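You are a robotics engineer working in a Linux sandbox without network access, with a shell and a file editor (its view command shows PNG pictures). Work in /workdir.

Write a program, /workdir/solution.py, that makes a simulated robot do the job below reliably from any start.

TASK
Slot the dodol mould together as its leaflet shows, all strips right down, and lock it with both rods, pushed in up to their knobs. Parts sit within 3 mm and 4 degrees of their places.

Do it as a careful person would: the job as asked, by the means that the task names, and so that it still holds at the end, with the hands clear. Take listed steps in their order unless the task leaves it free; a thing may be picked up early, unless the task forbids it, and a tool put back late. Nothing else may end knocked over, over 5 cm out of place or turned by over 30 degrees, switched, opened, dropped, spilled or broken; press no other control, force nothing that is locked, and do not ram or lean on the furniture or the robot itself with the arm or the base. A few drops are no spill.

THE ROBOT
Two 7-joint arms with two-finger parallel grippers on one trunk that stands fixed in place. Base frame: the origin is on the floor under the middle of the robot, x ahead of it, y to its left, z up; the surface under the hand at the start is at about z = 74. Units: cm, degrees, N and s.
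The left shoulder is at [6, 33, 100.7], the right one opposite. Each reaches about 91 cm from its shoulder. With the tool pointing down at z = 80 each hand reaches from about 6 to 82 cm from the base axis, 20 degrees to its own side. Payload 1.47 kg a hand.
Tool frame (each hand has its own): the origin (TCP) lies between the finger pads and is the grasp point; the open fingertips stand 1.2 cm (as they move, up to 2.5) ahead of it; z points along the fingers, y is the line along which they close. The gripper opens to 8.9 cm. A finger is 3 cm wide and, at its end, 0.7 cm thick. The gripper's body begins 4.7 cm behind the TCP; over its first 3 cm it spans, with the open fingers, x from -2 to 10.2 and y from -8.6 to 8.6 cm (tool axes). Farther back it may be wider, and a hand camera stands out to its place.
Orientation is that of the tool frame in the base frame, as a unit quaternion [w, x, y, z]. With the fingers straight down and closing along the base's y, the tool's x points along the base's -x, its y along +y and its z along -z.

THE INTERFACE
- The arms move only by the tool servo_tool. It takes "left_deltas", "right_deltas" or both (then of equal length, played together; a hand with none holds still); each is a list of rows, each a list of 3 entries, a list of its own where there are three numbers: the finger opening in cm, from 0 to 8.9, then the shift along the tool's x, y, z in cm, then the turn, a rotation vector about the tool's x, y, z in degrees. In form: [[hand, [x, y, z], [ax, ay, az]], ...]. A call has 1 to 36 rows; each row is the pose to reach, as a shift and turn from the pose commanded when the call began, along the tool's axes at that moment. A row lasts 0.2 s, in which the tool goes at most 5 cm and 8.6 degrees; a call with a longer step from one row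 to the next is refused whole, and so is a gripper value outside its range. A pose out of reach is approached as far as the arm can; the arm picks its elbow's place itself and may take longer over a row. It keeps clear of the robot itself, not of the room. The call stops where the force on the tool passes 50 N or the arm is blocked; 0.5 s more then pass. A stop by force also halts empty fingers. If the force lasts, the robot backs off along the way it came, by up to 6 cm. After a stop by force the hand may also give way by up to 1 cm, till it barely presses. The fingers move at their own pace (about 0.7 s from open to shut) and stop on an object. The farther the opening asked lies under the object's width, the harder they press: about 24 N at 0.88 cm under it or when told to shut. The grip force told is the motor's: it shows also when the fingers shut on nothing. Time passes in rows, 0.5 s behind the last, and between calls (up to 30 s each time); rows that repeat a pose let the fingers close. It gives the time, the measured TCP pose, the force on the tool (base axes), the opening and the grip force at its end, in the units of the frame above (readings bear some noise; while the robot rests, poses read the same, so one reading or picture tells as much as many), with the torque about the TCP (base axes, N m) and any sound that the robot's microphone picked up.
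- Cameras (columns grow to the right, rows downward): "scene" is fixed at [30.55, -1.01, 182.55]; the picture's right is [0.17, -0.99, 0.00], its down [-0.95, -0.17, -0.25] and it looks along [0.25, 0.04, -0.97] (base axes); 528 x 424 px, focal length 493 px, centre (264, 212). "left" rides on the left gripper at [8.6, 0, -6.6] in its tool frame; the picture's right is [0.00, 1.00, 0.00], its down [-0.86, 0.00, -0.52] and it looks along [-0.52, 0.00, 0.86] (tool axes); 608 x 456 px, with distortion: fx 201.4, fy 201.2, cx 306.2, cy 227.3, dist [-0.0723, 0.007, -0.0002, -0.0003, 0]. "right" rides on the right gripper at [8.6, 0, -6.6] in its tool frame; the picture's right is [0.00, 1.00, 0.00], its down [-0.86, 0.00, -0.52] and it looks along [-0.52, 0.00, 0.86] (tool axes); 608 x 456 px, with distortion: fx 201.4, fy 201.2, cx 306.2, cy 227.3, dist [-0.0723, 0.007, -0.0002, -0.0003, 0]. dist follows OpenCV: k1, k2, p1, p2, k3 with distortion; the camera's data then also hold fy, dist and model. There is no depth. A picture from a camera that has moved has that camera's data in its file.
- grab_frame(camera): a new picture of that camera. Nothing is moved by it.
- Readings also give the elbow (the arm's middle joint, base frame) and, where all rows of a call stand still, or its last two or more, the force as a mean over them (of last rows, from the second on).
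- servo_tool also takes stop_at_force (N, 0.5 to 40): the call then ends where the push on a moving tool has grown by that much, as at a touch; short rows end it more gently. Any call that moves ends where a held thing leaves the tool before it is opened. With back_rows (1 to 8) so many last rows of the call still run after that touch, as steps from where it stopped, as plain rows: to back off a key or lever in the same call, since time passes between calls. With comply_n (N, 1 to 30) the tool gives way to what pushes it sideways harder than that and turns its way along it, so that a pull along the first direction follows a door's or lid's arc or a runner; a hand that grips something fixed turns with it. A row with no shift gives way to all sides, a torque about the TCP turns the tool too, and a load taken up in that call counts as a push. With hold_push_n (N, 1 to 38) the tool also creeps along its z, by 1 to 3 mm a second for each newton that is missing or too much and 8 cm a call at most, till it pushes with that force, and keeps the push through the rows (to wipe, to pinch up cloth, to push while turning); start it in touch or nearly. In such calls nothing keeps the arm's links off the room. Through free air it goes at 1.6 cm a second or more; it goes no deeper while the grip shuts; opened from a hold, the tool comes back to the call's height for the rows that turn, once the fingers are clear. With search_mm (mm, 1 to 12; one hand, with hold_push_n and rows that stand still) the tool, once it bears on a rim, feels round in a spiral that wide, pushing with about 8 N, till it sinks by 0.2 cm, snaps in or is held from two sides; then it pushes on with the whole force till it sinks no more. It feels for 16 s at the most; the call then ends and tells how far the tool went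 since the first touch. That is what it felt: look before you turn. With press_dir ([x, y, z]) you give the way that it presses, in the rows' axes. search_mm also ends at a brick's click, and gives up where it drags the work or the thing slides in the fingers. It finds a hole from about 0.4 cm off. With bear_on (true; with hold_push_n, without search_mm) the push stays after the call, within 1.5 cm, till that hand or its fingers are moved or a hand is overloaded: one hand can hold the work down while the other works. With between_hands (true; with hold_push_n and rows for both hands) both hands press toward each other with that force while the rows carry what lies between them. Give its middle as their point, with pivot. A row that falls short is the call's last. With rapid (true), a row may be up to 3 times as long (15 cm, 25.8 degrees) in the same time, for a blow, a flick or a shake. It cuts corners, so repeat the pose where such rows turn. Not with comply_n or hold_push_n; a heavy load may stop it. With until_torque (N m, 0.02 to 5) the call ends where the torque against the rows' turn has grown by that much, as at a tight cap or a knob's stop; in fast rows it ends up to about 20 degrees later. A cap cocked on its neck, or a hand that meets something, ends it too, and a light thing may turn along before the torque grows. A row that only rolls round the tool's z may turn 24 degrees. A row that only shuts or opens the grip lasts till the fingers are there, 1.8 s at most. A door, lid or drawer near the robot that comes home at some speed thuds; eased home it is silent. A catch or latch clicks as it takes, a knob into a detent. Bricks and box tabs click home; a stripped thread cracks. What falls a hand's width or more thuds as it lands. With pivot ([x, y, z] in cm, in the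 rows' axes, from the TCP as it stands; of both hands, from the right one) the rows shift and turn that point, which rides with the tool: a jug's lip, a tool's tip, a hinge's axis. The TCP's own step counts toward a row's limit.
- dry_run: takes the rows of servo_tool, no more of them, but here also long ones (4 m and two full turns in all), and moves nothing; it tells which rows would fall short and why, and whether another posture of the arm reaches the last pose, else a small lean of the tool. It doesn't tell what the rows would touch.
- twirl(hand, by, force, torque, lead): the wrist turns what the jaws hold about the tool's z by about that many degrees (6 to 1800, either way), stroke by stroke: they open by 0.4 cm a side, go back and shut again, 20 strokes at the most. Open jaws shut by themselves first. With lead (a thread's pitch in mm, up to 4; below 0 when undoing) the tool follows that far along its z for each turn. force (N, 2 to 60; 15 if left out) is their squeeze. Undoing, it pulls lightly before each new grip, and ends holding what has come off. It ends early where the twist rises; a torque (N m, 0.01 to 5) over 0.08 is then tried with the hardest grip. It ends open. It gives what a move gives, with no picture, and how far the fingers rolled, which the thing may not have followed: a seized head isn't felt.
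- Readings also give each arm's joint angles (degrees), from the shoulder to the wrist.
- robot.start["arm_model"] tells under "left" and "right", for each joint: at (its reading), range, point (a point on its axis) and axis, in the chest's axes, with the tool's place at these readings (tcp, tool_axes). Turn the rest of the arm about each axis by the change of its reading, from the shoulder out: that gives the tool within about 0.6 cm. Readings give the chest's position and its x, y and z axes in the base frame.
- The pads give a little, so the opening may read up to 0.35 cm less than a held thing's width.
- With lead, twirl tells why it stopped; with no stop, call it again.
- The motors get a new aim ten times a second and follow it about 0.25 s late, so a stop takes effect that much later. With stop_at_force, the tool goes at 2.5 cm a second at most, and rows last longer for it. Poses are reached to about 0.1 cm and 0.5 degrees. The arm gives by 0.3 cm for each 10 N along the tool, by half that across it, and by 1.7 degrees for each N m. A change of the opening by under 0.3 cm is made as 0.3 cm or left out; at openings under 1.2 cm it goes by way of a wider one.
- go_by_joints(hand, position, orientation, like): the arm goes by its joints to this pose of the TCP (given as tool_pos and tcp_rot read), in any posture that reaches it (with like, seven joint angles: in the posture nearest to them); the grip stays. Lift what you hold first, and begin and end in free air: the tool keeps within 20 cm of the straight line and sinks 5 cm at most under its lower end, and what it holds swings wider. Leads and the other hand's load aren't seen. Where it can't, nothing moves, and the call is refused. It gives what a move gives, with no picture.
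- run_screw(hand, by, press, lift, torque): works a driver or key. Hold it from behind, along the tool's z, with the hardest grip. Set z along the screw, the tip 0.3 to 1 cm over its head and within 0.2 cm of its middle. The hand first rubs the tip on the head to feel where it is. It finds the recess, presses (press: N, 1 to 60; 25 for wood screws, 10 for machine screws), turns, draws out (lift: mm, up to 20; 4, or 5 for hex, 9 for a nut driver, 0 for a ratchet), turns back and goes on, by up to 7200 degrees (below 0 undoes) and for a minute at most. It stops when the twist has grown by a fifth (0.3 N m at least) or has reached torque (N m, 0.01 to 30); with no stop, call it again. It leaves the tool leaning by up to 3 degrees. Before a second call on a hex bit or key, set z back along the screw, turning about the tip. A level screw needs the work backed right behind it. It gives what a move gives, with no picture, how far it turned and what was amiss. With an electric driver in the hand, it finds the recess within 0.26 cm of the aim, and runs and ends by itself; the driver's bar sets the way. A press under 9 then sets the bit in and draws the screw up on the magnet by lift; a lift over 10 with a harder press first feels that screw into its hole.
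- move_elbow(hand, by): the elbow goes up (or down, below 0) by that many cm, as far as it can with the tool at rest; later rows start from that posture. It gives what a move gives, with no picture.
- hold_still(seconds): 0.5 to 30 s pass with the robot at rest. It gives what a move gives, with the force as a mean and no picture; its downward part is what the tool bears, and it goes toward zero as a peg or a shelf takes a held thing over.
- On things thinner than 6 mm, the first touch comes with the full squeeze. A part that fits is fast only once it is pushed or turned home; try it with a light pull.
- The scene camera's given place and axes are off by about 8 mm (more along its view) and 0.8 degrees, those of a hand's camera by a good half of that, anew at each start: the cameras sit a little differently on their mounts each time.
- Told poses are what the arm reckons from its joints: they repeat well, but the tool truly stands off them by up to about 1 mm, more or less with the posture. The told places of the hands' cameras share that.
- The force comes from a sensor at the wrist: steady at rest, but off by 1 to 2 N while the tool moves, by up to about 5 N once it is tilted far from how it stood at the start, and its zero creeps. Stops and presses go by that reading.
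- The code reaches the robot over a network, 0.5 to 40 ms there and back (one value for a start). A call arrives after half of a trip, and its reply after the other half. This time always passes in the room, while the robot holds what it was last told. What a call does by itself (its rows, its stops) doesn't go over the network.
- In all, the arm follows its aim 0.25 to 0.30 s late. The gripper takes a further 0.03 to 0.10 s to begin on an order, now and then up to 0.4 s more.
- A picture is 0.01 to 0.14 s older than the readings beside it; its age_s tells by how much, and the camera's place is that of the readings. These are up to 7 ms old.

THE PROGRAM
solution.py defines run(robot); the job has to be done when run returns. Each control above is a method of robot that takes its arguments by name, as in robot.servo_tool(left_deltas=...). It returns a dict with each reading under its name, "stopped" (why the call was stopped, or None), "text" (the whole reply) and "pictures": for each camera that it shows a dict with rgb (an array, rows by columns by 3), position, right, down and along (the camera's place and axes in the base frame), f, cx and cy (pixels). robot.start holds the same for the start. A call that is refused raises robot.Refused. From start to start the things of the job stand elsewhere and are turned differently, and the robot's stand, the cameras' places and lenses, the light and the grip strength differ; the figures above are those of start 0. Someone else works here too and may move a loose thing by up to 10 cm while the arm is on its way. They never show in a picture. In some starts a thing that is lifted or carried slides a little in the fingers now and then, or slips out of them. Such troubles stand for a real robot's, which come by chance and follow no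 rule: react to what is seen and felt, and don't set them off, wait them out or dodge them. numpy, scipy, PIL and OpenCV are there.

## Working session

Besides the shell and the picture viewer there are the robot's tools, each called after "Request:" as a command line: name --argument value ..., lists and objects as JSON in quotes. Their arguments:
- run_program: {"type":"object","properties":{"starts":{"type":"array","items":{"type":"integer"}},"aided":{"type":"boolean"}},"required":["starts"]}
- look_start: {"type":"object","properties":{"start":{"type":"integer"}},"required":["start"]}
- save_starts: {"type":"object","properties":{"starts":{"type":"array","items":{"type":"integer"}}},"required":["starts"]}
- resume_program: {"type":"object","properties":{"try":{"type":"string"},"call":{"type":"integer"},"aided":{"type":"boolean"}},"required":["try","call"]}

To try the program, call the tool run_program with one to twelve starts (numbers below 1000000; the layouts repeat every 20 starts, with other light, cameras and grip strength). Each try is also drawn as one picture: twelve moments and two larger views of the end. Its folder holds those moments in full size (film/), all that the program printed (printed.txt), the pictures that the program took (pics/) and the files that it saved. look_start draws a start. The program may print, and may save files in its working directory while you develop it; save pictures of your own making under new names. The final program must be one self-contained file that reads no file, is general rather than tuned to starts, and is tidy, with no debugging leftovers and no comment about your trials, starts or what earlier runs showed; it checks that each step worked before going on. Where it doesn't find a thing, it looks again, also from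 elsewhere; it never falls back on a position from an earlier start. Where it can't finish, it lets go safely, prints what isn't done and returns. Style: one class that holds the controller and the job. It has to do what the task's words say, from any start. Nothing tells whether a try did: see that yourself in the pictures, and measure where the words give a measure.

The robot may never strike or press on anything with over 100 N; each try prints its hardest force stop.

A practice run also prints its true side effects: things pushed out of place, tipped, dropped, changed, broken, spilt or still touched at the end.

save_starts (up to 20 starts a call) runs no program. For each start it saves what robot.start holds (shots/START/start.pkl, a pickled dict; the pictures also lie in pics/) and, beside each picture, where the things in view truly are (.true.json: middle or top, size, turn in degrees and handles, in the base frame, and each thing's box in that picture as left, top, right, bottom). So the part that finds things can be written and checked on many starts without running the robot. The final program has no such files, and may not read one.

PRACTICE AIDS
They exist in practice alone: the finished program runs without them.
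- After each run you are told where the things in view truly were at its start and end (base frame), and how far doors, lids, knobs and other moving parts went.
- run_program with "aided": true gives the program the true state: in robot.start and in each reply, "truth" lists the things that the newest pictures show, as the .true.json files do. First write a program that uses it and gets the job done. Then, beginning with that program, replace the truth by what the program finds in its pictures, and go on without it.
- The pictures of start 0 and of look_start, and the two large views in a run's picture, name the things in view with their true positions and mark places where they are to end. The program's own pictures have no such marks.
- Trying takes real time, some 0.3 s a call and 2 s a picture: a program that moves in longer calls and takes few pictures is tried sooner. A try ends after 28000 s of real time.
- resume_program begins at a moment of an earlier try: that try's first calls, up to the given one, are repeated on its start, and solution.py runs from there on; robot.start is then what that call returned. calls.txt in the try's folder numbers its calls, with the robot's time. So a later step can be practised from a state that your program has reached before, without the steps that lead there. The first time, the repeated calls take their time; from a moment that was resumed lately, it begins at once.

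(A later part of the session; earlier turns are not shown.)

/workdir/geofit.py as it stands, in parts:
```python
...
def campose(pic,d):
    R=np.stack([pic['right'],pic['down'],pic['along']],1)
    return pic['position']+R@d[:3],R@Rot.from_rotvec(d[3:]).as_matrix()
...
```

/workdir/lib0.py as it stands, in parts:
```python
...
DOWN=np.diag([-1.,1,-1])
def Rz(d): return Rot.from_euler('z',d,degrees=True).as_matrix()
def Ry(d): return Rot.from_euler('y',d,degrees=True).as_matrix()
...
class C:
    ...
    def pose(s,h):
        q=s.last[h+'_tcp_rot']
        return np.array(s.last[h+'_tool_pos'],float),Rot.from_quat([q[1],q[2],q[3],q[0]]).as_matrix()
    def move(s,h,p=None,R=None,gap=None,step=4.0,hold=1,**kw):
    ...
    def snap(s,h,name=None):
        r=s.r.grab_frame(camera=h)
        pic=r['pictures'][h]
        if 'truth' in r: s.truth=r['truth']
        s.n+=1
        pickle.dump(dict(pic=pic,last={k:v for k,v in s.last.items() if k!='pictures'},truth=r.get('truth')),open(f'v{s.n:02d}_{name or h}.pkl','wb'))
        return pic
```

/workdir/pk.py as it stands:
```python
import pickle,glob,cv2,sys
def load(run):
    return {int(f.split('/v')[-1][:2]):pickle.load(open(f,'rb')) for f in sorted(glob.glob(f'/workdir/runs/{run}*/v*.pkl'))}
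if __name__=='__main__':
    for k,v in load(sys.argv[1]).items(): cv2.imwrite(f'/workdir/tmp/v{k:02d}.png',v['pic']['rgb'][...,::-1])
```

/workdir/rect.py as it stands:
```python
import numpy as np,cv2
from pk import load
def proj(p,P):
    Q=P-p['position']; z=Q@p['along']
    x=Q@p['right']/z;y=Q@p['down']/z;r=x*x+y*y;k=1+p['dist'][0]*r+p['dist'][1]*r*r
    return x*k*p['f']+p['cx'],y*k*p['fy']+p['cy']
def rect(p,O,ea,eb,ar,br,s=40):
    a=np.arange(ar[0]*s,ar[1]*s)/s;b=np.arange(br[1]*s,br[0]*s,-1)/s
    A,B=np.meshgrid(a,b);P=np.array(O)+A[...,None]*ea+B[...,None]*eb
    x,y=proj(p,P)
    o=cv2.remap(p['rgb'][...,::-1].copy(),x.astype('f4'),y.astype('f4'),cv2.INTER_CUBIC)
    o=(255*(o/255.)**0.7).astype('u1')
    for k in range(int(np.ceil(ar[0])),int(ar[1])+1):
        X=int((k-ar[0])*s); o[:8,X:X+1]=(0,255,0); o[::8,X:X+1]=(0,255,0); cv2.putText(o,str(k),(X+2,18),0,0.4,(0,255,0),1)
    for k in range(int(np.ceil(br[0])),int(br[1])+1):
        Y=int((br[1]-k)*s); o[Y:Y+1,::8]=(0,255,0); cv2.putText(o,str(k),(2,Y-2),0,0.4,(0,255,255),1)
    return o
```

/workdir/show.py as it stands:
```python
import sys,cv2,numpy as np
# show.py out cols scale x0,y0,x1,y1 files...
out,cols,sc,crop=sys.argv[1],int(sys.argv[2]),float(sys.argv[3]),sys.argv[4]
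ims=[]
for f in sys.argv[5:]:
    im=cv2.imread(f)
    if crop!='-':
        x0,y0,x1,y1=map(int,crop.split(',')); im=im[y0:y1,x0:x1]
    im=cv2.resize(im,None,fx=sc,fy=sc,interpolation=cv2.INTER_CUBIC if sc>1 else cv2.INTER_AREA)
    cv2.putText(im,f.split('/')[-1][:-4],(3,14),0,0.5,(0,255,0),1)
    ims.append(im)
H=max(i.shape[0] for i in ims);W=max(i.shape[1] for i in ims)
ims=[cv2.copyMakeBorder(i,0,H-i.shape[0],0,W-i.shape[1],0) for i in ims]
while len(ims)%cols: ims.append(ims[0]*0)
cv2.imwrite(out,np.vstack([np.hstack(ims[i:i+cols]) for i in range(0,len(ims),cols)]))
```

View /workdir/tmp/a.png

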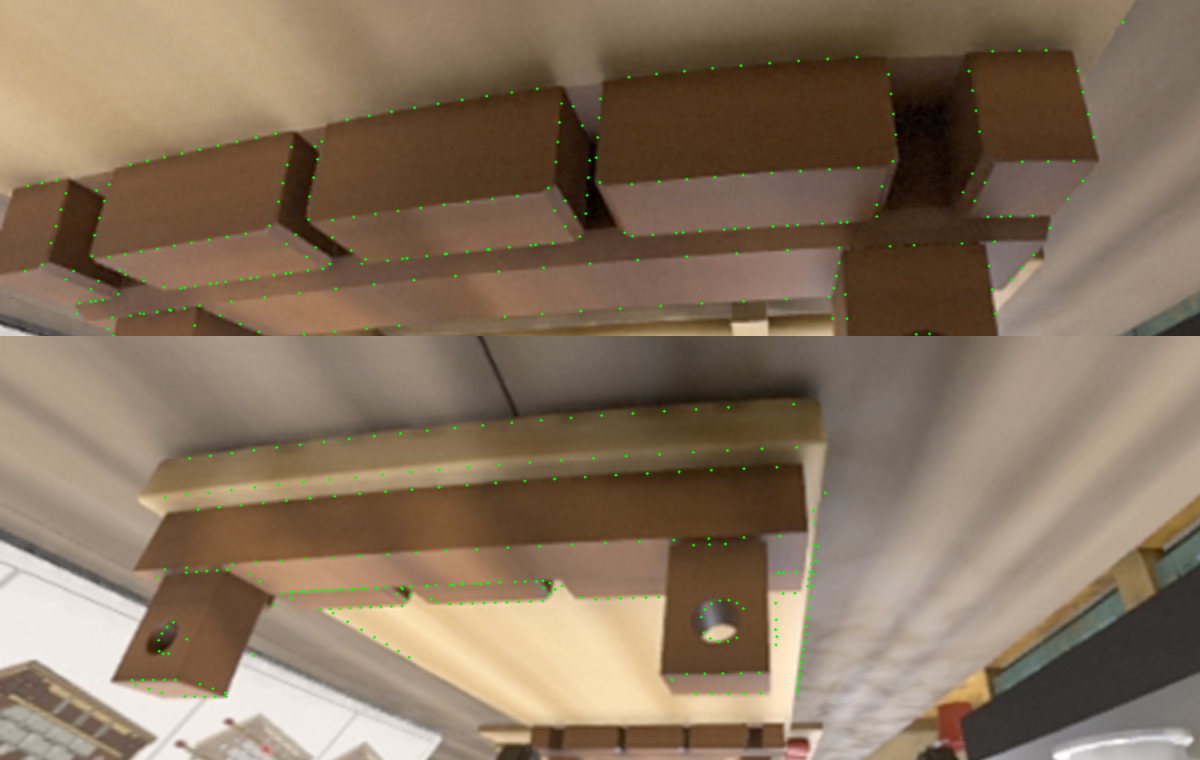

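```bash
cd /workdir
cat > body.py <<'E'
def run(robot):
    c=C(robot)
    def cam(h,pos,yaw,pitch,name=None):
        R=Rz(yaw)@Ry(-pitch)@DOWN
        p=np.array(pos,float)-R@np.array([8.6,0,-6.6])
        c.move(h,p,R); c.snap(h,name)
    c.move('left',[50,18,100],DOWN)
    c.move('left',[50,12,92],Rz(90)@DOWN)
    c.move('left',[50,12,92],Rz(180)@DOWN)
    c.move('left',[50,12,92],Rz(270)@DOWN)
    c.move('right',[50,-30,100],Rz(-90)@DOWN)
    c.move('right',[50,-30,100],Rz(-180)@DOWN)
    c.move('right',[50,-25,100],Rz(-270)@DOWN)
    for g in (8.9,4.5,2.5,1.0):
        c.move('left',gap=g,hold=4)
        cam('right',[50,-10,93],-270,45,'grip')
    c.move('right',[50,-20,100],Rz(-270)@DOWN)
    c.move('left',[50,12,92],Rz(180)@DOWN)
    cam('right',[50,-10,93],-270,45,'grip')
    c.move('right',[50,-20,100],Rz(-270)@DOWN)
    # is the base loose?  push its near edge
    c.move('left',[39,8,85],Rz(184)@DOWN,gap=0)
    c.move('left',[41,7,77.2],Rz(184)@DOWN,gap=0)
    for f in (3,6,10,15):
        p,R=c.pose('left')
        r=c.move('left',p+[1.2,0,0],R,step=.1,stop_at_force=f)
    c.move('left',[39,8,90],Rz(184)@DOWN,gap=8.9); c.snap('left')
E
cat lib0.py body.py > solution.py
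python3 - <<'E'
from rect import *
from geofit import campose
V=load('004')
cal={'left':np.array([-.217,.42,.407,.0026,-.0037,.0066]),'right':np.array([.15,-.29,-.817,-.0003,-.0008,-.0066])}
def P(i,h):
    p=dict(V[i]['pic']);c,R=campose(p,cal[h]);p.update(position=c,right=R[:,0],down=R[:,1],along=R[:,2]);return p
a=np.radians(4.25); ex=np.array([np.cos(a),np.sin(a),0]); ey=np.array([-np.sin(a),np.cos(a),0]); ez=np.array([0,0,1.])
O=np.array([53.1,30.95,75.55])
o=[rect(P(12,'left'),O,ex,ey,(-16,16),(-1.5,1.5),45),
 np.hstack([rect(P(21,'left'),O,ex,ey,(-16,-8),(-1.5,1.5),90),rect(P(20,'left'),O,ex,ey,(8,16),(-1.5,1.5),90)])]
a=np.radians(-.57); ex=np.array([np.cos(a),np.sin(a),0]); ey=np.array([-np.sin(a),np.cos(a),0])
o.append(rect(P(32,'right'),np.array([51.81,-13.644,73.93])+ey*.25,ex,ez,(-9,9),(.5,3.5),80))
o.append(rect(P(32,'right'),np.array([51.74,-22.9,73.93])+ey*12.5,ex,ez,(-12,12),(-1,3),60))
W=min(x.shape[1] for x in o)
cv2.imwrite('tmp/a.png',np.vstack([x[:,:W] for x in o]))
a=np.radians(4.25); ex2=np.array([np.cos(a),np.sin(a),0]); ey2=np.array([-np.sin(a),np.cos(a),0])
cv2.imwrite('tmp/b.png',np.hstack([rect(P(18,'left'),np.array([52.55,37.7,76.15]),ex2,ey2,(-12,12),(-14,14),28),rect(P(27,'right'),np.array([51.74,-22.9,76.15]),ex,ey,(-12,12),(-14,14),28)]))
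E
```

```text
(no output)
```

Request:
run_program --starts '[7]' --aided true

```text
start 7: the program ran to its end; ended at 59 s after 32 calls; force stops 0; side effects: none; picture: runs/005_start7/film.png
truly, at the start (base frame, cm): mould base middle [52.3, 7.7, 77.5], turned -86.0 degrees; long divider middle [51.9, 48.1, 76.9], turned 4.0 degrees; long mould wall middle [52.2, 43.6, 76.9], turned 4.0 degrees; long mould wall middle [52.5, 39.2, 76.9], turned 4.0 degrees; long divider middle [52.8, 35.2, 76.9], turned 4.0 degrees; short divider middle [51.8, -13.7, 76.9], turned -1.0 degrees; short mould wall middle [51.7, -18.3, 76.9], turned -1.0 degrees; short divider middle [51.6, -22.9, 76.9], turned -1.0 degrees; short mould wall middle [51.6, -27.5, 76.9], turned -1.0 degrees; short divider middle [51.5, -32.1, 76.9], turned -1.0 degrees; locking rod middle [53.2, 30.9, 75.6], turned -176.0 degrees; locking rod middle [53.5, 27.2, 75.6], turned -176.0 degrees; mould strip board middle [51.6, -22.9, 75.1], turned -91.0 degrees; mould rod board middle [52.6, 37.7, 75.1], turned -86.0 degrees
truly, at the end (base frame, cm): mould base middle [54.4, 7.8, 77.5], turned -86.0 degrees; long divider middle [51.9, 48.1, 76.9], turned 4.0 degrees; long mould wall middle [52.2, 43.6, 76.9], turned 4.0 degrees; long mould wall middle [52.5, 39.2, 76.9], turned 4.0 degrees; long divider middle [52.8, 35.2, 76.9], turned 4.0 degrees; short divider middle [51.8, -13.7, 76.9], turned -1.0 degrees; short mould wall middle [51.7, -18.3, 76.9], turned -1.0 degrees; short divider middle [51.6, -22.9, 76.9], turned -1.0 degrees; short mould wall middle [51.6, -27.5, 76.9], turned -1.0 degrees; short divider middle [51.5, -32.1, 76.9], turned -1.0 degrees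; locking rod middle [53.2, 30.9, 75.6], turned -176.0 degrees; locking rod middle [53.5, 27.2, 75.6], turned -176.0 degrees; mould strip board middle [51.6, -22.9, 75.1], turned -91.0 degrees; mould rod board middle [52.6, 37.7, 75.1], turned -86.0 degrees; mould leaflet middle [83.5, 8.9, 87.3], turned -90.0 degrees
]
move left [49.99 12.02 92.04] err [0. 0. 0.] [0. 0. 0.] None F [0.0, 0.4, 0.2] gap 2.47 J [45.1, 6.4, -20.2, 117.8, 2.5, 56.0, 113.6]
move right [50.    0.75 94.41] err [ 0.03 -0.02  0.02] [ 0.44  0.   -0.  ] None F [-0.3, 0.6, -0.1] gap 8.89 J [53.0, 9.3, -28.9, 120.6, 65.3, 50.5, 71.2]
move left [49.99 12.02 92.04] err [0. 0. 0.] [0. 0. 0.] None F [0.0, 0.3, 0.1] gap 0.95 J [45.1, 6.4, -20.2, 117.8, 2.5, 56.0, 113.6]
move right [50.    0.75 94.41] err [0.   0.04 0.03] [-0.1  -0.18  0.01] None F [0.1, 0.5, 0.0] gap 8.89 J [53.3, 9.2, -28.8, 120.5, 64.7, 50.0, 71.7]
move right [ 50 -20 100] err [ 0.01 -0.07  0.09] [-0.08  0.08 -0.08] None F [0.0, 0.3, 0.0] gap 8.89 J [49.0, -3.7, -31.7, 114.9, -2.2, 68.4, 108.2]
move left [50 12 92] err [ 0.02  0.01 -0.05] [-0.11  0.   -0.23] None F [0.0, -0.5, 0.0] gap 0.95 J [38.7, 6.3, -13.7, 117.7, 1.9, 56.0, 23.9]
move right [50.    0.75 94.41] err [-0.04  0.03 -0.11] [ 0.05 -0.03  0.07] None F [0.1, 0.5, 0.0] gap 8.89 J [49.0, 9.1, -24.4, 120.6, 64.3, 49.8, 71.7]
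move right [ 50 -20 100] err [ 0.03 -0.07  0.08] [ 0.08  0.24 -0.16] None F [-0.1, 0.2, -0.1] gap 8.89 J [44.6, -3.5, -27.6, 114.8, -1.6, 68.5, 107.7]
move left [39  8 85] err [-0.09  0.05 -0.01] [0.34 0.13 0.13] None F [0.2, 0.0, 0.1] gap 0.0 J [44.6, -0.1, -7.4, 138.2, -0.3, 42.1, 41.6]
move left [41.   7.  77.2] err [ 0.03 -0.09 -0.03] [-0.23 -0.01  0.13] None F [0.1, 0.0, 0.1] gap 0.0 J [43.1, 14.5, -6.3, 136.0, 3.4, 29.5, 38.2]
move left [42.23  6.91 77.17] err [-0.92  0.01  0.01] [0. 0. 0.] stopped in row 7 (left hand): the force on the tool changed by as much as was asked; the commanded pose now lies on the row's line, as far along as the tool got F [-0.5, 0.0, -0.1] gap 0.0 J [42.9, 14.8, -6.3, 135.5, 3.5, 29.7, 38.0]
move left [42.51  6.92 77.18] err [-1.2   0.01  0.  ] [ 0.11  0.23 -0.12] stopped in row 4 (left hand): the force on the tool changed by as much as was asked; the commanded pose now lies on the row's line, as far along as the tool got F [-0.5, -0.1, -0.1] gap 0.0 J [42.8, 14.8, -6.2, 135.3, 3.6, 30.0, 37.7]
move left [42.51  6.93 77.18] err [-0.27 -0.01 -0.01] [ 0.11  0.12 -0.23] None F [-5.6, -0.6, 1.3] gap 0.0 J [42.0, 16.0, -6.1, 133.4, 3.9, 31.0, 36.6]
move left [43.44  6.92 77.17] err [ 0.07  0.01 -0.03] [0. 0. 0.] None F [-5.6, 0.0, 1.3] gap 0.0 J [41.2, 17.5, -6.2, 131.2, 4.1, 31.8, 35.5]
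move left [39  8 90] err [0.08 0.06 0.09] [ 0.02 -0.46  0.24] None F [0.2, 0.0, -0.2] gap 8.89 J [42.9, -5.8, -5.7, 134.9, -1.1, 50.5, 42.1]
```

View /workdir/tmp/a.png

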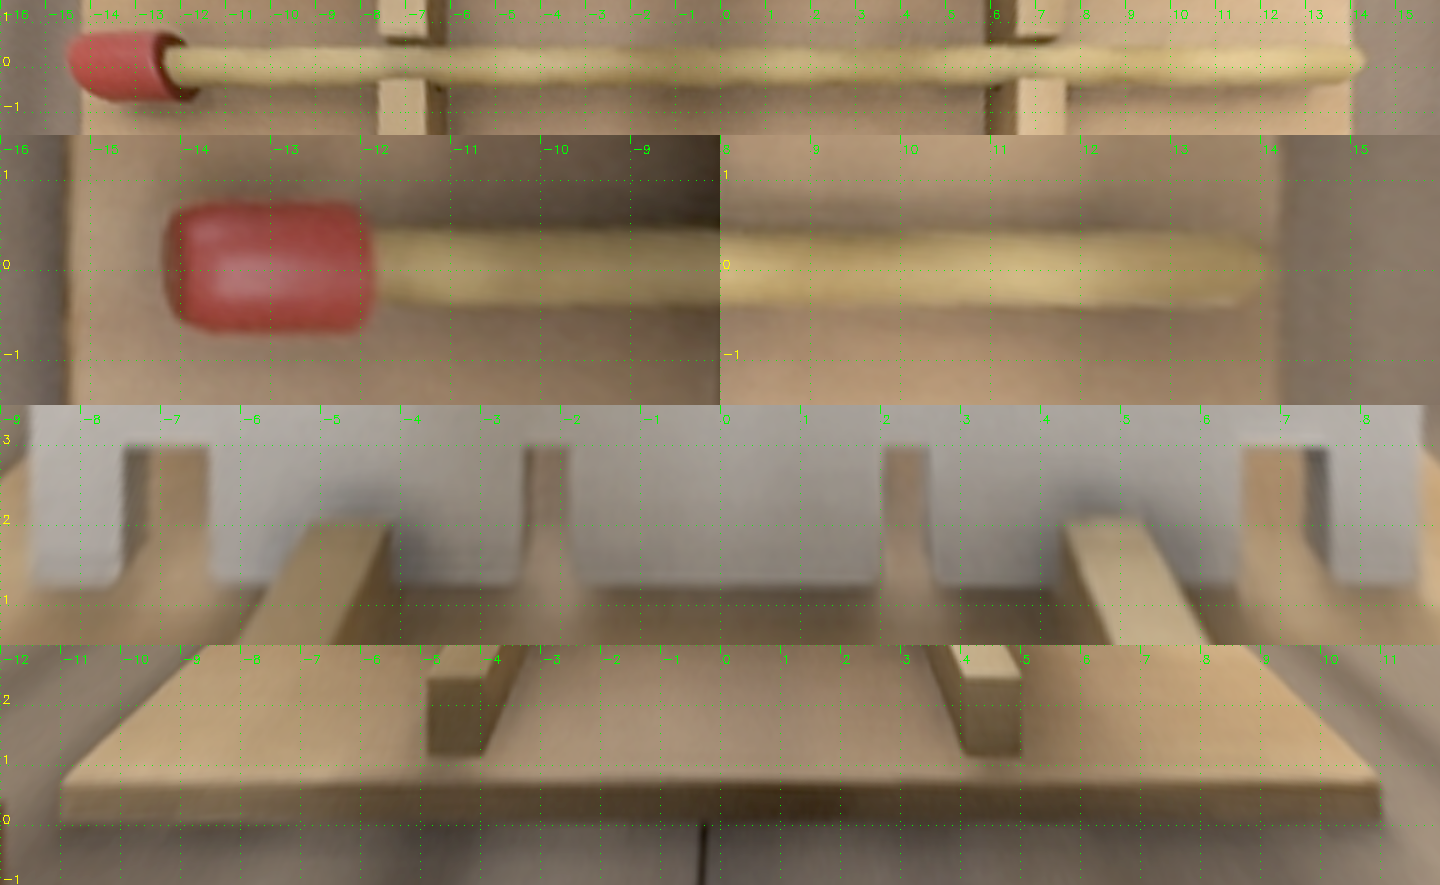

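View /workdir/tmp/b.png

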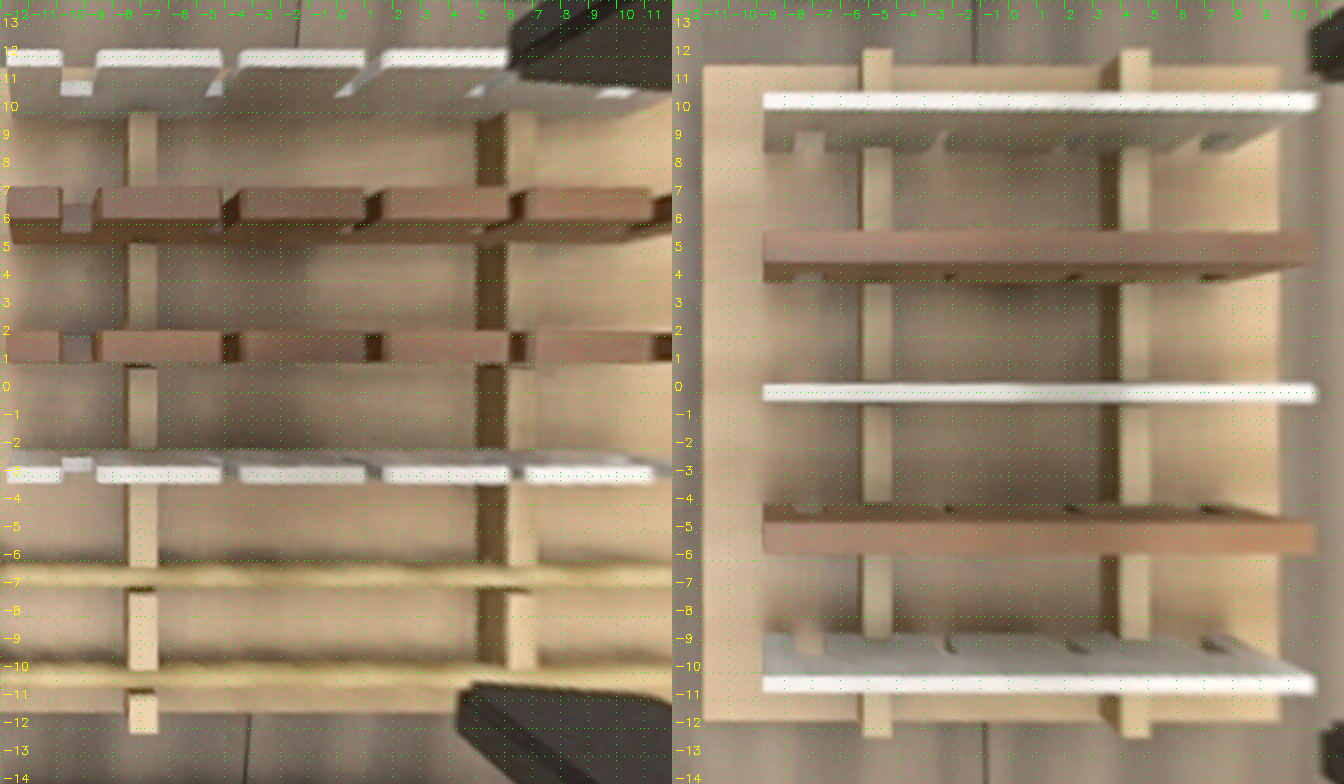

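```bash
cd /workdir
python3 - <<'E'
from rect import *
from geofit import campose
V=load('005')
cal={'right':np.array([.15,-.29,-.817,-.0003,-.0008,-.0066])}
def P(i,h='right'):
    p=dict(V[i]['pic']);c,R=campose(p,cal[h]);p.update(position=c,right=R[:,0],down=R[:,1],along=R[:,2]);return p
ex,ey,ez=np.eye(3)
o=[rect(P(i),np.array([50,12-1.5,92.04]),ex,ez,(-9,9),(-3,9),28) for i in (1,2,3,4)]
o.append(rect(P(5),np.array([50,12-1.0,92.]),ex,ez,(-6,12),(-3,9),28))
o.append(cv2.resize(V[5]['pic']['rgb'][...,::-1],(o[0].shape[1],o[0].shape[0])))
cv2.imwrite('tmp/a.png',np.vstack([np.hstack(o[:3]),np.hstack(o[3:])]))
E
```

```text
(no output)
```

View /workdir/tmp/a.png

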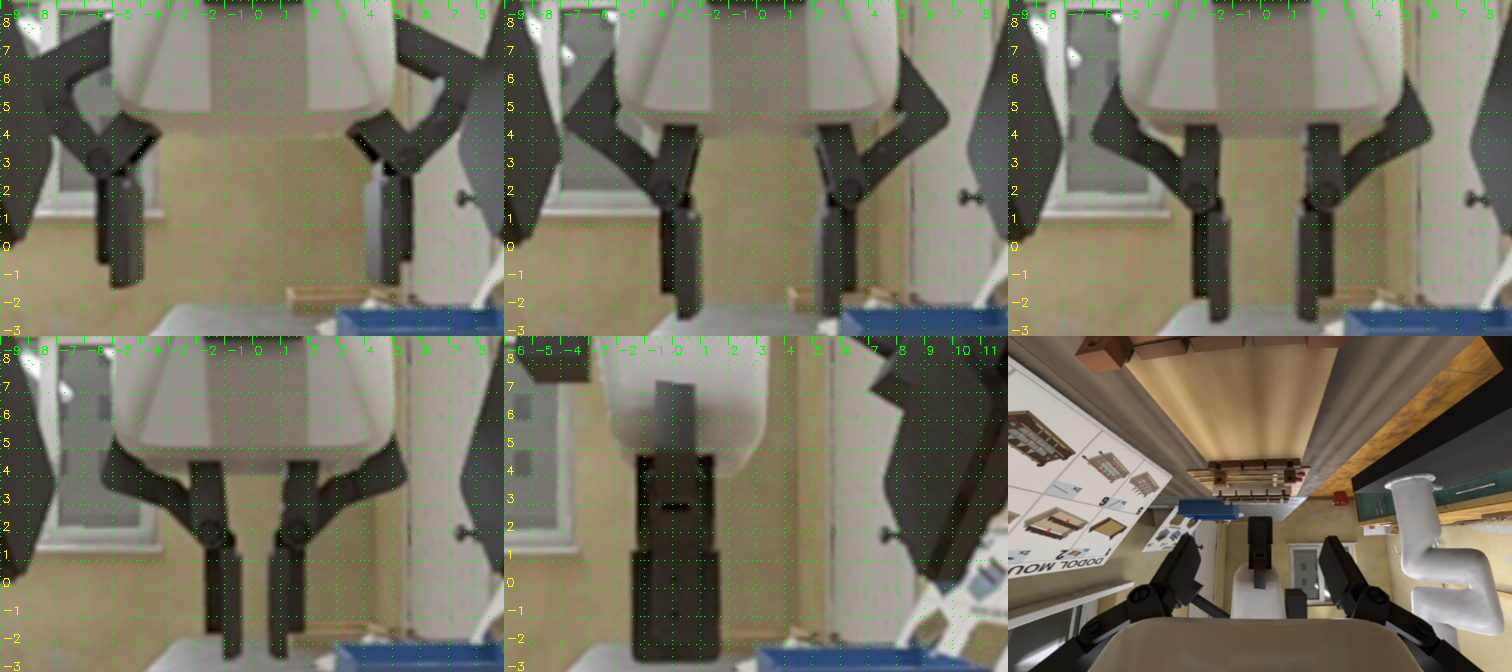

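```bash
cd /workdir; df -h . | tail -1; mkdir -p src
cat > src/a_head.py <<'E'
"""Slot the dodol mould together in the leaflet's order and lock it with both rods.

Lengths are in cm, angles in degrees, and poses are 4 x 4 matrices in the robot's base frame.
Things are found by their colour and then measured by fitting their edges in the hand cameras'
pictures. One hand carries a part while the other watches it from the side.
"""
from itertools import product
from types import SimpleNamespace as Record

import cv2
import numpy as np
from scipy.ndimage import grey_dilation
from scipy.spatial.transform import Rotation

# The robot.
HANDS = ("left", "right")
OTHER = {"left": "right", "right": "left"}
SIDE = {"left": 1, "right": -1}
SHOULDER = {"left": np.array([6, 33, 100.7]), "right": np.array([6, -33, 100.7])}
ARM_SPAN, WRIST_OFFSET, WRIST_TO_TCP = 64.9, 7.6, 24.7
CAMERA_MOUNT = np.array([8.6, 0, -6.6])
WIDE_OPEN, FINGERTIP, FINGER_HALF_WIDTH = 8.9, 2.5, 1.5
TABLE = 74.0

# The mould, in the base's own frame: x across, y toward the capped posts, z up from the table.
FLOOR, COMB_TOP, POST_TOP = 1.8, 3.6, 6.9
POST_INNER, POST_OUTER, HOLE_HEIGHT = 11.92, 13.2, 5.75
LONG_WALL_AT, LONG_DIVIDER_AT, SHORT_WALL_AT, SHORT_DIVIDER_AT = 7.02, 2.255, 9.27, 4.51
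WALL, DIVIDER, STRIP_HEIGHT, LONG, SHORT = 1.0, 0.5, 3.4, 23.1, 17.4
SLOT_PLAY, NOTCH_DEPTH, CHAMFER = 0.07, 1.74, 0.15
ROD, ROD_RADIUS, KNOB, KNOB_RADIUS = 28.1, 0.4, 2.2, 0.73


class Setback(Exception):
    """A step did not work out."""


# ---------------------------------------------------------------- poses

def shift(x=0.0, y=0.0, z=0.0):
    pose = np.eye(4)
    pose[:3, 3] = x, y, z
    return pose


def twist(step):
    """The pose made of a shift and a rotation vector."""
    pose = shift(*step[:3])
    pose[:3, :3] = Rotation.from_rotvec(step[3:], degrees=True).as_matrix()
    return pose


def untwist(pose):
    return np.r_[pose[:3, 3], Rotation.from_matrix(pose[:3, :3]).as_rotvec(degrees=True)]


def turn(x=0.0, y=0.0, z=0.0):
    return twist(np.array([0, 0, 0, x, y, z], float))


def inv(pose):
    return np.linalg.inv(pose)


def carry(pose, points):
    return np.asarray(points) @ pose[:3, :3].T + pose[:3, 3]


def unit(vectors):
    return vectors / np.maximum(np.linalg.norm(vectors, axis=-1, keepdims=True), 1e-9)


def bearing(vector):
    return np.degrees(np.arctan2(vector[1], vector[0]))


def wrap(angle):
    return (angle + 180) % 360 - 180


def pointing(heading, lean):
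    """A hand that points down, its camera toward `heading`, its wrist leaning back from there."""
    return turn(z=heading) @ turn(y=-lean) @ turn(x=180)


def split_heading(tool):
    """A hand's heading, and the tilt that is left of its orientation without it."""
    w, _, _, z = np.roll(Rotation.from_matrix((tool @ turn(x=180))[:3, :3]).as_quat(), 1)
    heading = wrap(2 * np.degrees(np.arctan2(z, w)))
    return heading, untwist(turn(z=-heading) @ tool @ turn(x=180))[3:]


def spare_reach(hand, tool):
    """How much farther the arm could stretch with its hand in this pose."""
    wrist = carry(tool, [0, 0, -WRIST_TO_TCP]) - SHOULDER[hand]
    along = wrist @ tool[:3, 2]
    across = np.linalg.norm(wrist - along * tool[:3, 2])
    return ARM_SPAN - np.hypot(along, across - WRIST_OFFSET)


def wrist_roll(hand, tool):
    """About how far the last joint is from the middle of its range in this pose."""
    wrist = carry(tool, [0, 0, -WRIST_TO_TCP])
    return wrap(split_heading(tool)[0] - bearing(wrist - SHOULDER[hand]))


# ---------------------------------------------------------------- shapes

def span(*ranges):
    """A box, as its lowest and its highest corner."""
    return np.sort(np.array(ranges, float), axis=1).T


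def corners(boxes):
    return np.array([corner for box in boxes for corner in product(*box.T)])


def extruded(profile, ends, axis=1):
    """The edges of a profile that is drawn out along x or y."""
    def point(across, height, end):
        return (end, across, height) if axis == 0 else (across, end, height)
    edges = []
    for here, there in zip(profile, profile[1:] + profile[:1]):
        edges += [(point(*here, end), point(*there, end)) for end in ends]
        edges.append([point(*here, end) for end in ends])
    return edges


def box_edges(box):
    (x0, y0, z0), (x1, y1, z1) = box
    return extruded([(x0, z0), (x1, z0), (x1, z1), (x0, z1)], (y0, y1))


def comb(length, slots, bottom, floor, top, thickness):
    """The outline and the teeth of a bar with chamfered slots, given as (place, width)."""
    outline, teeth, start = [(-length / 2, bottom), (-length / 2, top)], [], -length / 2
    for place, width in sorted(slots):
        low, high = place - (width + SLOT_PLAY) / 2, place + (width + SLOT_PLAY) / 2
        outline += [(low - CHAMFER, top), (low, top - CHAMFER), (low, floor),
                    (high, floor), (high, top - CHAMFER), (high + CHAMFER, top)]
        teeth.append(span((start, low), thickness, (bottom, top)))
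        start = high
    teeth.append(span((start, length / 2), thickness, (bottom, top)))
    return outline + [(length / 2, top), (length / 2, bottom)], teeth


def make_shape(name, edges, boxes, colour=None, **more):
    """A thing's solid boxes, with points spread along its edges."""
    points, tangents = [], []
    for start, end in np.array(edges, float).reshape(-1, 2, 3):
        length = np.linalg.norm(end - start)
        if length > 0.25:
            count = int(1.6 * np.sqrt(length) + 0.5)
            points += [start + (end - start) * (k + 0.5) / count for k in range(count)]
            tangents += [(end - start) / length] * count
    return Record(name=name, points=np.array(points), tangents=np.array(tangents),
                  boxes=np.array(boxes), colour=colour, **more)


LONG_SLOTS = [(side * place, width) for side in (-1, 1)
              for place, width in ((LONG_WALL_AT, WALL), (LONG_DIVIDER_AT, DIVIDER))]
SHORT_SLOTS = [(0, DIVIDER)] + [(side * place, width) for side in (-1, 1) for place, width
                                in ((SHORT_WALL_AT, WALL), (SHORT_DIVIDER_AT, DIVIDER))]


def strip_shape(name, length, width):
    """x runs along a strip and z is up: long ones are notched on top, short ones below."""
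    half, faces = STRIP_HEIGHT / 2, (-width / 2, width / 2)
    slots, up = (SHORT_SLOTS, 1) if length == LONG else (LONG_SLOTS, -1)
    outline, teeth = comb(length, slots, -half, half - NOTCH_DEPTH, half, faces)
    spine = span((-length / 2, length / 2), faces, (-up * half, up * (half - NOTCH_DEPTH)))
    return make_shape(name, extruded([(x, up * z) for x, z in outline], faces), teeth + [spine],
                      "brown" if width == WALL else "white", length=length, width=width)


def base_shape():
    boxes = [span((-9.47, 9.47), (-14, 14), (0.35, FLOOR))]
    edges = box_edges(boxes[0])
    for end in (-1, 1):
        depth = (end * 10.51, end * 11.6)
        outline, teeth = comb(18.02, LONG_SLOTS, FLOOR, FLOOR, COMB_TOP, depth)
        bar = [(11.6, FLOOR), (13.42, FLOOR), (13.42, 3.81), (11.9, 3.81), (11.6, COMB_TOP)]
        edges += extruded(outline, depth) + extruded([(end * y, z) for y, z in bar], (-9, 9), 0)
        boxes += teeth + [span((-9, 9), (end * 11.6, end * 13.42), (FLOOR, COMB_TOP)),
                          span((-9, 9), (end * 11.9, end * 13.42), (FLOOR, 3.81))]
        for x in (-LONG_WALL_AT, LONG_WALL_AT):
            outer = 13.5 if end > 0 else -POST_OUTER
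            boxes.append(span((x - 1.09, x + 1.09), (end * POST_INNER, outer), (3.81, POST_TOP)))
            edges += box_edges(boxes[-1])
            rim = [(x + 0.51 * np.cos(a), HOLE_HEIGHT + 0.51 * np.sin(a))
                   for a in np.linspace(0, 2 * np.pi, 12)]
            for y in [POST_INNER] if end > 0 else [-POST_INNER, outer]:
                edges += [((a[0], y, a[1]), (b[0], y, b[1])) for a, b in zip(rim, rim[1:])]
    return make_shape("base", edges, boxes)


def board_shape(name, depth, bar_at):
    boxes = [span((-depth / 2, depth / 2), (-12.5, 12.5), (0, 0.62))]
    boxes += [span((x - 0.5, x + 0.5), (-12, 12), (0.62, 2.2)) for x in (-bar_at, bar_at)]
    return make_shape(name, [edge for box in boxes for edge in box_edges(box)], boxes,
                      depth=depth, bar_at=bar_at)


def rod_shape():
    """x runs from the knob to the tip. A rod's outline depends on the view: see rod_outline."""
    boxes = [span((-ROD / 2, KNOB - ROD / 2), *[(-KNOB_RADIUS, KNOB_RADIUS)] * 2),
             span((KNOB - ROD / 2, ROD / 2), *[(-ROD_RADIUS, ROD_RADIUS)] * 2)]
    return make_shape("rod", [], boxes, "yellow", length=ROD, width=2 * ROD_RADIUS)


def rod_outline(eye):
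    """Points and tangents of a rod's outline as it is seen from `eye`, in the rod's frame."""
    axis, toward = np.array([1.0, 0, 0]), unit(eye * [0, 1, 1])
    beside, distance = np.cross(axis, toward), np.hypot(*eye[1:])
    points, tangents = [], []
    for first, last, count, radius in ((KNOB + 0.8, ROD - 0.8, 30, ROD_RADIUS),
                                       (0.5, KNOB - 0.4, 5, KNOB_RADIUS)):
        near = min(radius / distance, 1.0)
        for x, side in product(np.linspace(first, last, count) - ROD / 2, (-1, 1)):
            points.append(x * axis + radius * (near * toward + side * np.sqrt(1 - near ** 2) * beside))
            tangents.append(axis)
    for x, outward in ((0.05 - ROD / 2, -1), (KNOB - 0.05 - ROD / 2, 1)):
        facing = (eye[0] - x) * outward > 0
        for angle in np.radians([-55, -40, -25, -10, 10, 25, 40, 55]):
            if not (facing and outward > 0):
                radial = np.cos(angle) * toward * (-1 if facing else 1) + np.sin(angle) * beside
                points.append(x * axis + (KNOB_RADIUS - 0.1) * radial)
                tangents.append(np.cross(axis, radial))
    return np.array(points), np.array(tangents)


def hand_boxes(gap):
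    """The gripper with its camera, in the tool's frame. The finger's tips come first."""
    tip = np.interp(gap, [3.4, 5, 7, WIDE_OPEN], [FINGERTIP, 2.3, 1.9, 1.22])
    wide = (-FINGER_HALF_WIDTH, FINGER_HALF_WIDTH)
    boxes = [span(wide, (side * gap / 2, side * (gap / 2 + thick)), (tip - near, tip - far))
             for thick, near, far in ((0.68, 0, 0.9), (1.25, 0.9, 3.9), (1.8, 3.9, 4.8),
                                      (3.2, 4.8, 5.6), (4.9, 5.6, 9)) for side in (-1, 1)]
    return np.array(boxes + [span((-2.8, 2.8), (-5.2, 5.2), (-4.1, -7)),
                             span((-6.5, 4), (-5.2, 5.2), (-7, -20)),
                             span((6.9, 10.3), (-1.7, 1.7), (-4.7, -10))])


def clearance(pose_a, boxes_a, pose_b, boxes_b):
    """For each box of the first set, the least gap to the second; below zero they overlap."""
    axes_a, axes_b = pose_a[:3, :3].T, pose_b[:3, :3].T
    crossed = np.cross(axes_a[:, None], axes_b[None]).reshape(9, 3)
    axes = np.vstack([axes_a, axes_b, unit(crossed[np.linalg.norm(crossed, axis=1) > 0.02])]).T
    middle_a, middle_b = (carry(pose, boxes.mean(1)) @ axes
                          for pose, boxes in ((pose_a, boxes_a), (pose_b, boxes_b)))
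    half_a = (boxes_a[:, 1] - boxes_a[:, 0]) / 2 @ np.abs(axes_a @ axes)
    half_b = (boxes_b[:, 1] - boxes_b[:, 0]) / 2 @ np.abs(axes_b @ axes)
    return (np.abs(middle_a[:, None] - middle_b) - half_a[:, None] - half_b).max(2).min(1)


def hidden(eye, points, pose, boxes, margin):
    """Which points lie behind the boxes, grown by a margin, as they are seen from `eye`."""
    local = inv(pose)
    points = carry(local, points).astype(np.float32)[:, None]
    ray = carry(local, eye).astype(np.float32) - points
    ray[np.abs(ray) < 1e-6] = 1e-6
    low, high = (boxes[:, 0] - margin - points) / ray, (boxes[:, 1] + margin - points) / ray
    enters, leaves = np.minimum(low, high).max(2), np.maximum(low, high).min(2)
    return ((enters < leaves) & (leaves > 0) & (enters < 1)).any(1)


BASE, LOCKING_ROD = base_shape(), rod_shape()
LONG_WALL, LONG_DIVIDER = strip_shape("long wall", LONG, WALL), strip_shape("long divider", LONG, DIVIDER)
SHORT_WALL, SHORT_DIVIDER = strip_shape("short wall", SHORT, WALL), strip_shape("short divider", SHORT, DIVIDER)
BOARDS = board_shape("rod board", 30, 7.0), board_shape("strip board", 22, 4.5)
E
cat > body.py <<'E'

import pickle
def run(robot):
    last=robot.start; log=[]; st={'last':last}
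    def tool(h):
        q=st['last'][h+'_tcp_rot'];T=shift(*st['last'][h+'_tool_pos']);T[:3,:3]=Rotation.from_quat(np.roll(q,-1)).as_matrix();return T
    def path(h,T):
        A=tool(h);h0,t0=split_heading(A);h1,t1=split_heading(T)
        az0=h0-wrist_roll(h,A); j=SIDE[h]*st['last'][h+'_joint angles'][6]
        h0=az0+j+wrap(h0-az0-j); k=h1-wrist_roll(h,T); k=az0+wrap(k-az0); h1=k+wrist_roll(h,T)
        n=int(np.ceil(max(np.linalg.norm(T[:3,3]-A[:3,3])/4.3,(abs(h1-h0)+np.linalg.norm(t1-t0))/7.8,1)))
        return [shift(*(A[:3,3]+(T[:3,3]-A[:3,3])*u))@turn(z=h0+(h1-h0)*u)@turn(*(t0+(t1-t0)*u))@turn(x=180) for u in np.arange(1,n+1)/n]
    def go(**T):
        P={h:path(h,t) for h,t in T.items()};n=max(len(p) for p in P.values())
        P={h:p+[p[-1]]*(n+1-len(p)) for h,p in P.items()};A={h:tool(h) for h in P}
        for i in range(0,n+1,21):
            kw={h+'_deltas':[[8.9,list(v[:3]),list(v[3:])] for v in (untwist(inv(A[h])@x) for x in p[i:i+21])] for h,p in P.items()}
            st['last']=robot.servo_tool(**kw);A={h:p[i:i+21][-1] for h,p in P.items()}
        for h in T: print(h,np.round(T[h][:3,3],1),'spare',round(spare_reach(h,T[h]),1),'roll',round(wrist_roll(h,T[h])),'err',np.round(untwist(inv(T[h])@tool(h)),2),st['last'][h+'_joint angles'],st['last']['stopped'])
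    def snap(h,tag):
        r=robot.grab_frame(camera=h);p=dict(r['pictures'][h]);p['rgb']=cv2.imencode('.png',p['rgb'])[1]
        log.append(dict(hand=h,tag=tag,pic=p,last={k:v for k,v in st['last'].items() if k not in('pictures','truth')},truth=r['truth'],keys=list(r.keys())))
    def vant(h,target,heading,lean,off,dist):
        T=pointing(heading,lean);ray=T[:3,:3]@[np.sin(np.radians(off)),0,np.cos(np.radians(off))]
        T[:3,3]=np.array(target)-dist*ray-T[:3,:3]@CAMERA_MOUNT
        while spare_reach(h,T)<2.5: T[:3,3]+=unit((SHOULDER[h]-T[:3,3])*[1,1,0])
        return T
    go(**{h:shift(44,SIDE[h]*22,101)@pointing(0,22) for h in HANDS})
    for h in HANDS: snap(h,'first')
    B=np.array([t for v in log for t in v['truth'] if t['name']=='mould base'][0]['centre']);B[2]=77
    park={h:shift(36,B[1]+SIDE[h]*42,102)@pointing(0,10) for h in HANDS}
    for h in HANDS:
        go(**{OTHER[h]:park[OTHER[h]]})
        az=bearing(B-SHOULDER[h])
        for rel,lean,off,d in ((70,20,-12,22),(0,10,-10,22),(0,45,-8,24),(-70,20,-12,22)):
            go(**{h:vant(h,B,az+SIDE[h]*rel,lean,off,d)});snap(h,'cal')
    for dy,lean in ((20,30),(32,12),(43,30),(53,12)):
        go(**{h:vant(h,B+[-2,SIDE[h]*dy,0],0,lean,-18,25) for h in HANDS})
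        for h in HANDS: snap(h,'survey')
    pickle.dump(log,open('log.pkl','wb'))
E
cat src/a_head.py body.py > solution.py; python3 -c "
import solution as s
for k in (s.BASE,s.LONG_WALL,s.SHORT_DIVIDER,s.BOARDS[0]): print(k.name,len(k.points),len(k.boxes))"
```

```text
/dev/vda        252G  1.6G   80G   2% /
base 648 19
long wall 182 7
short divider 124 6
rod board 168 3
```

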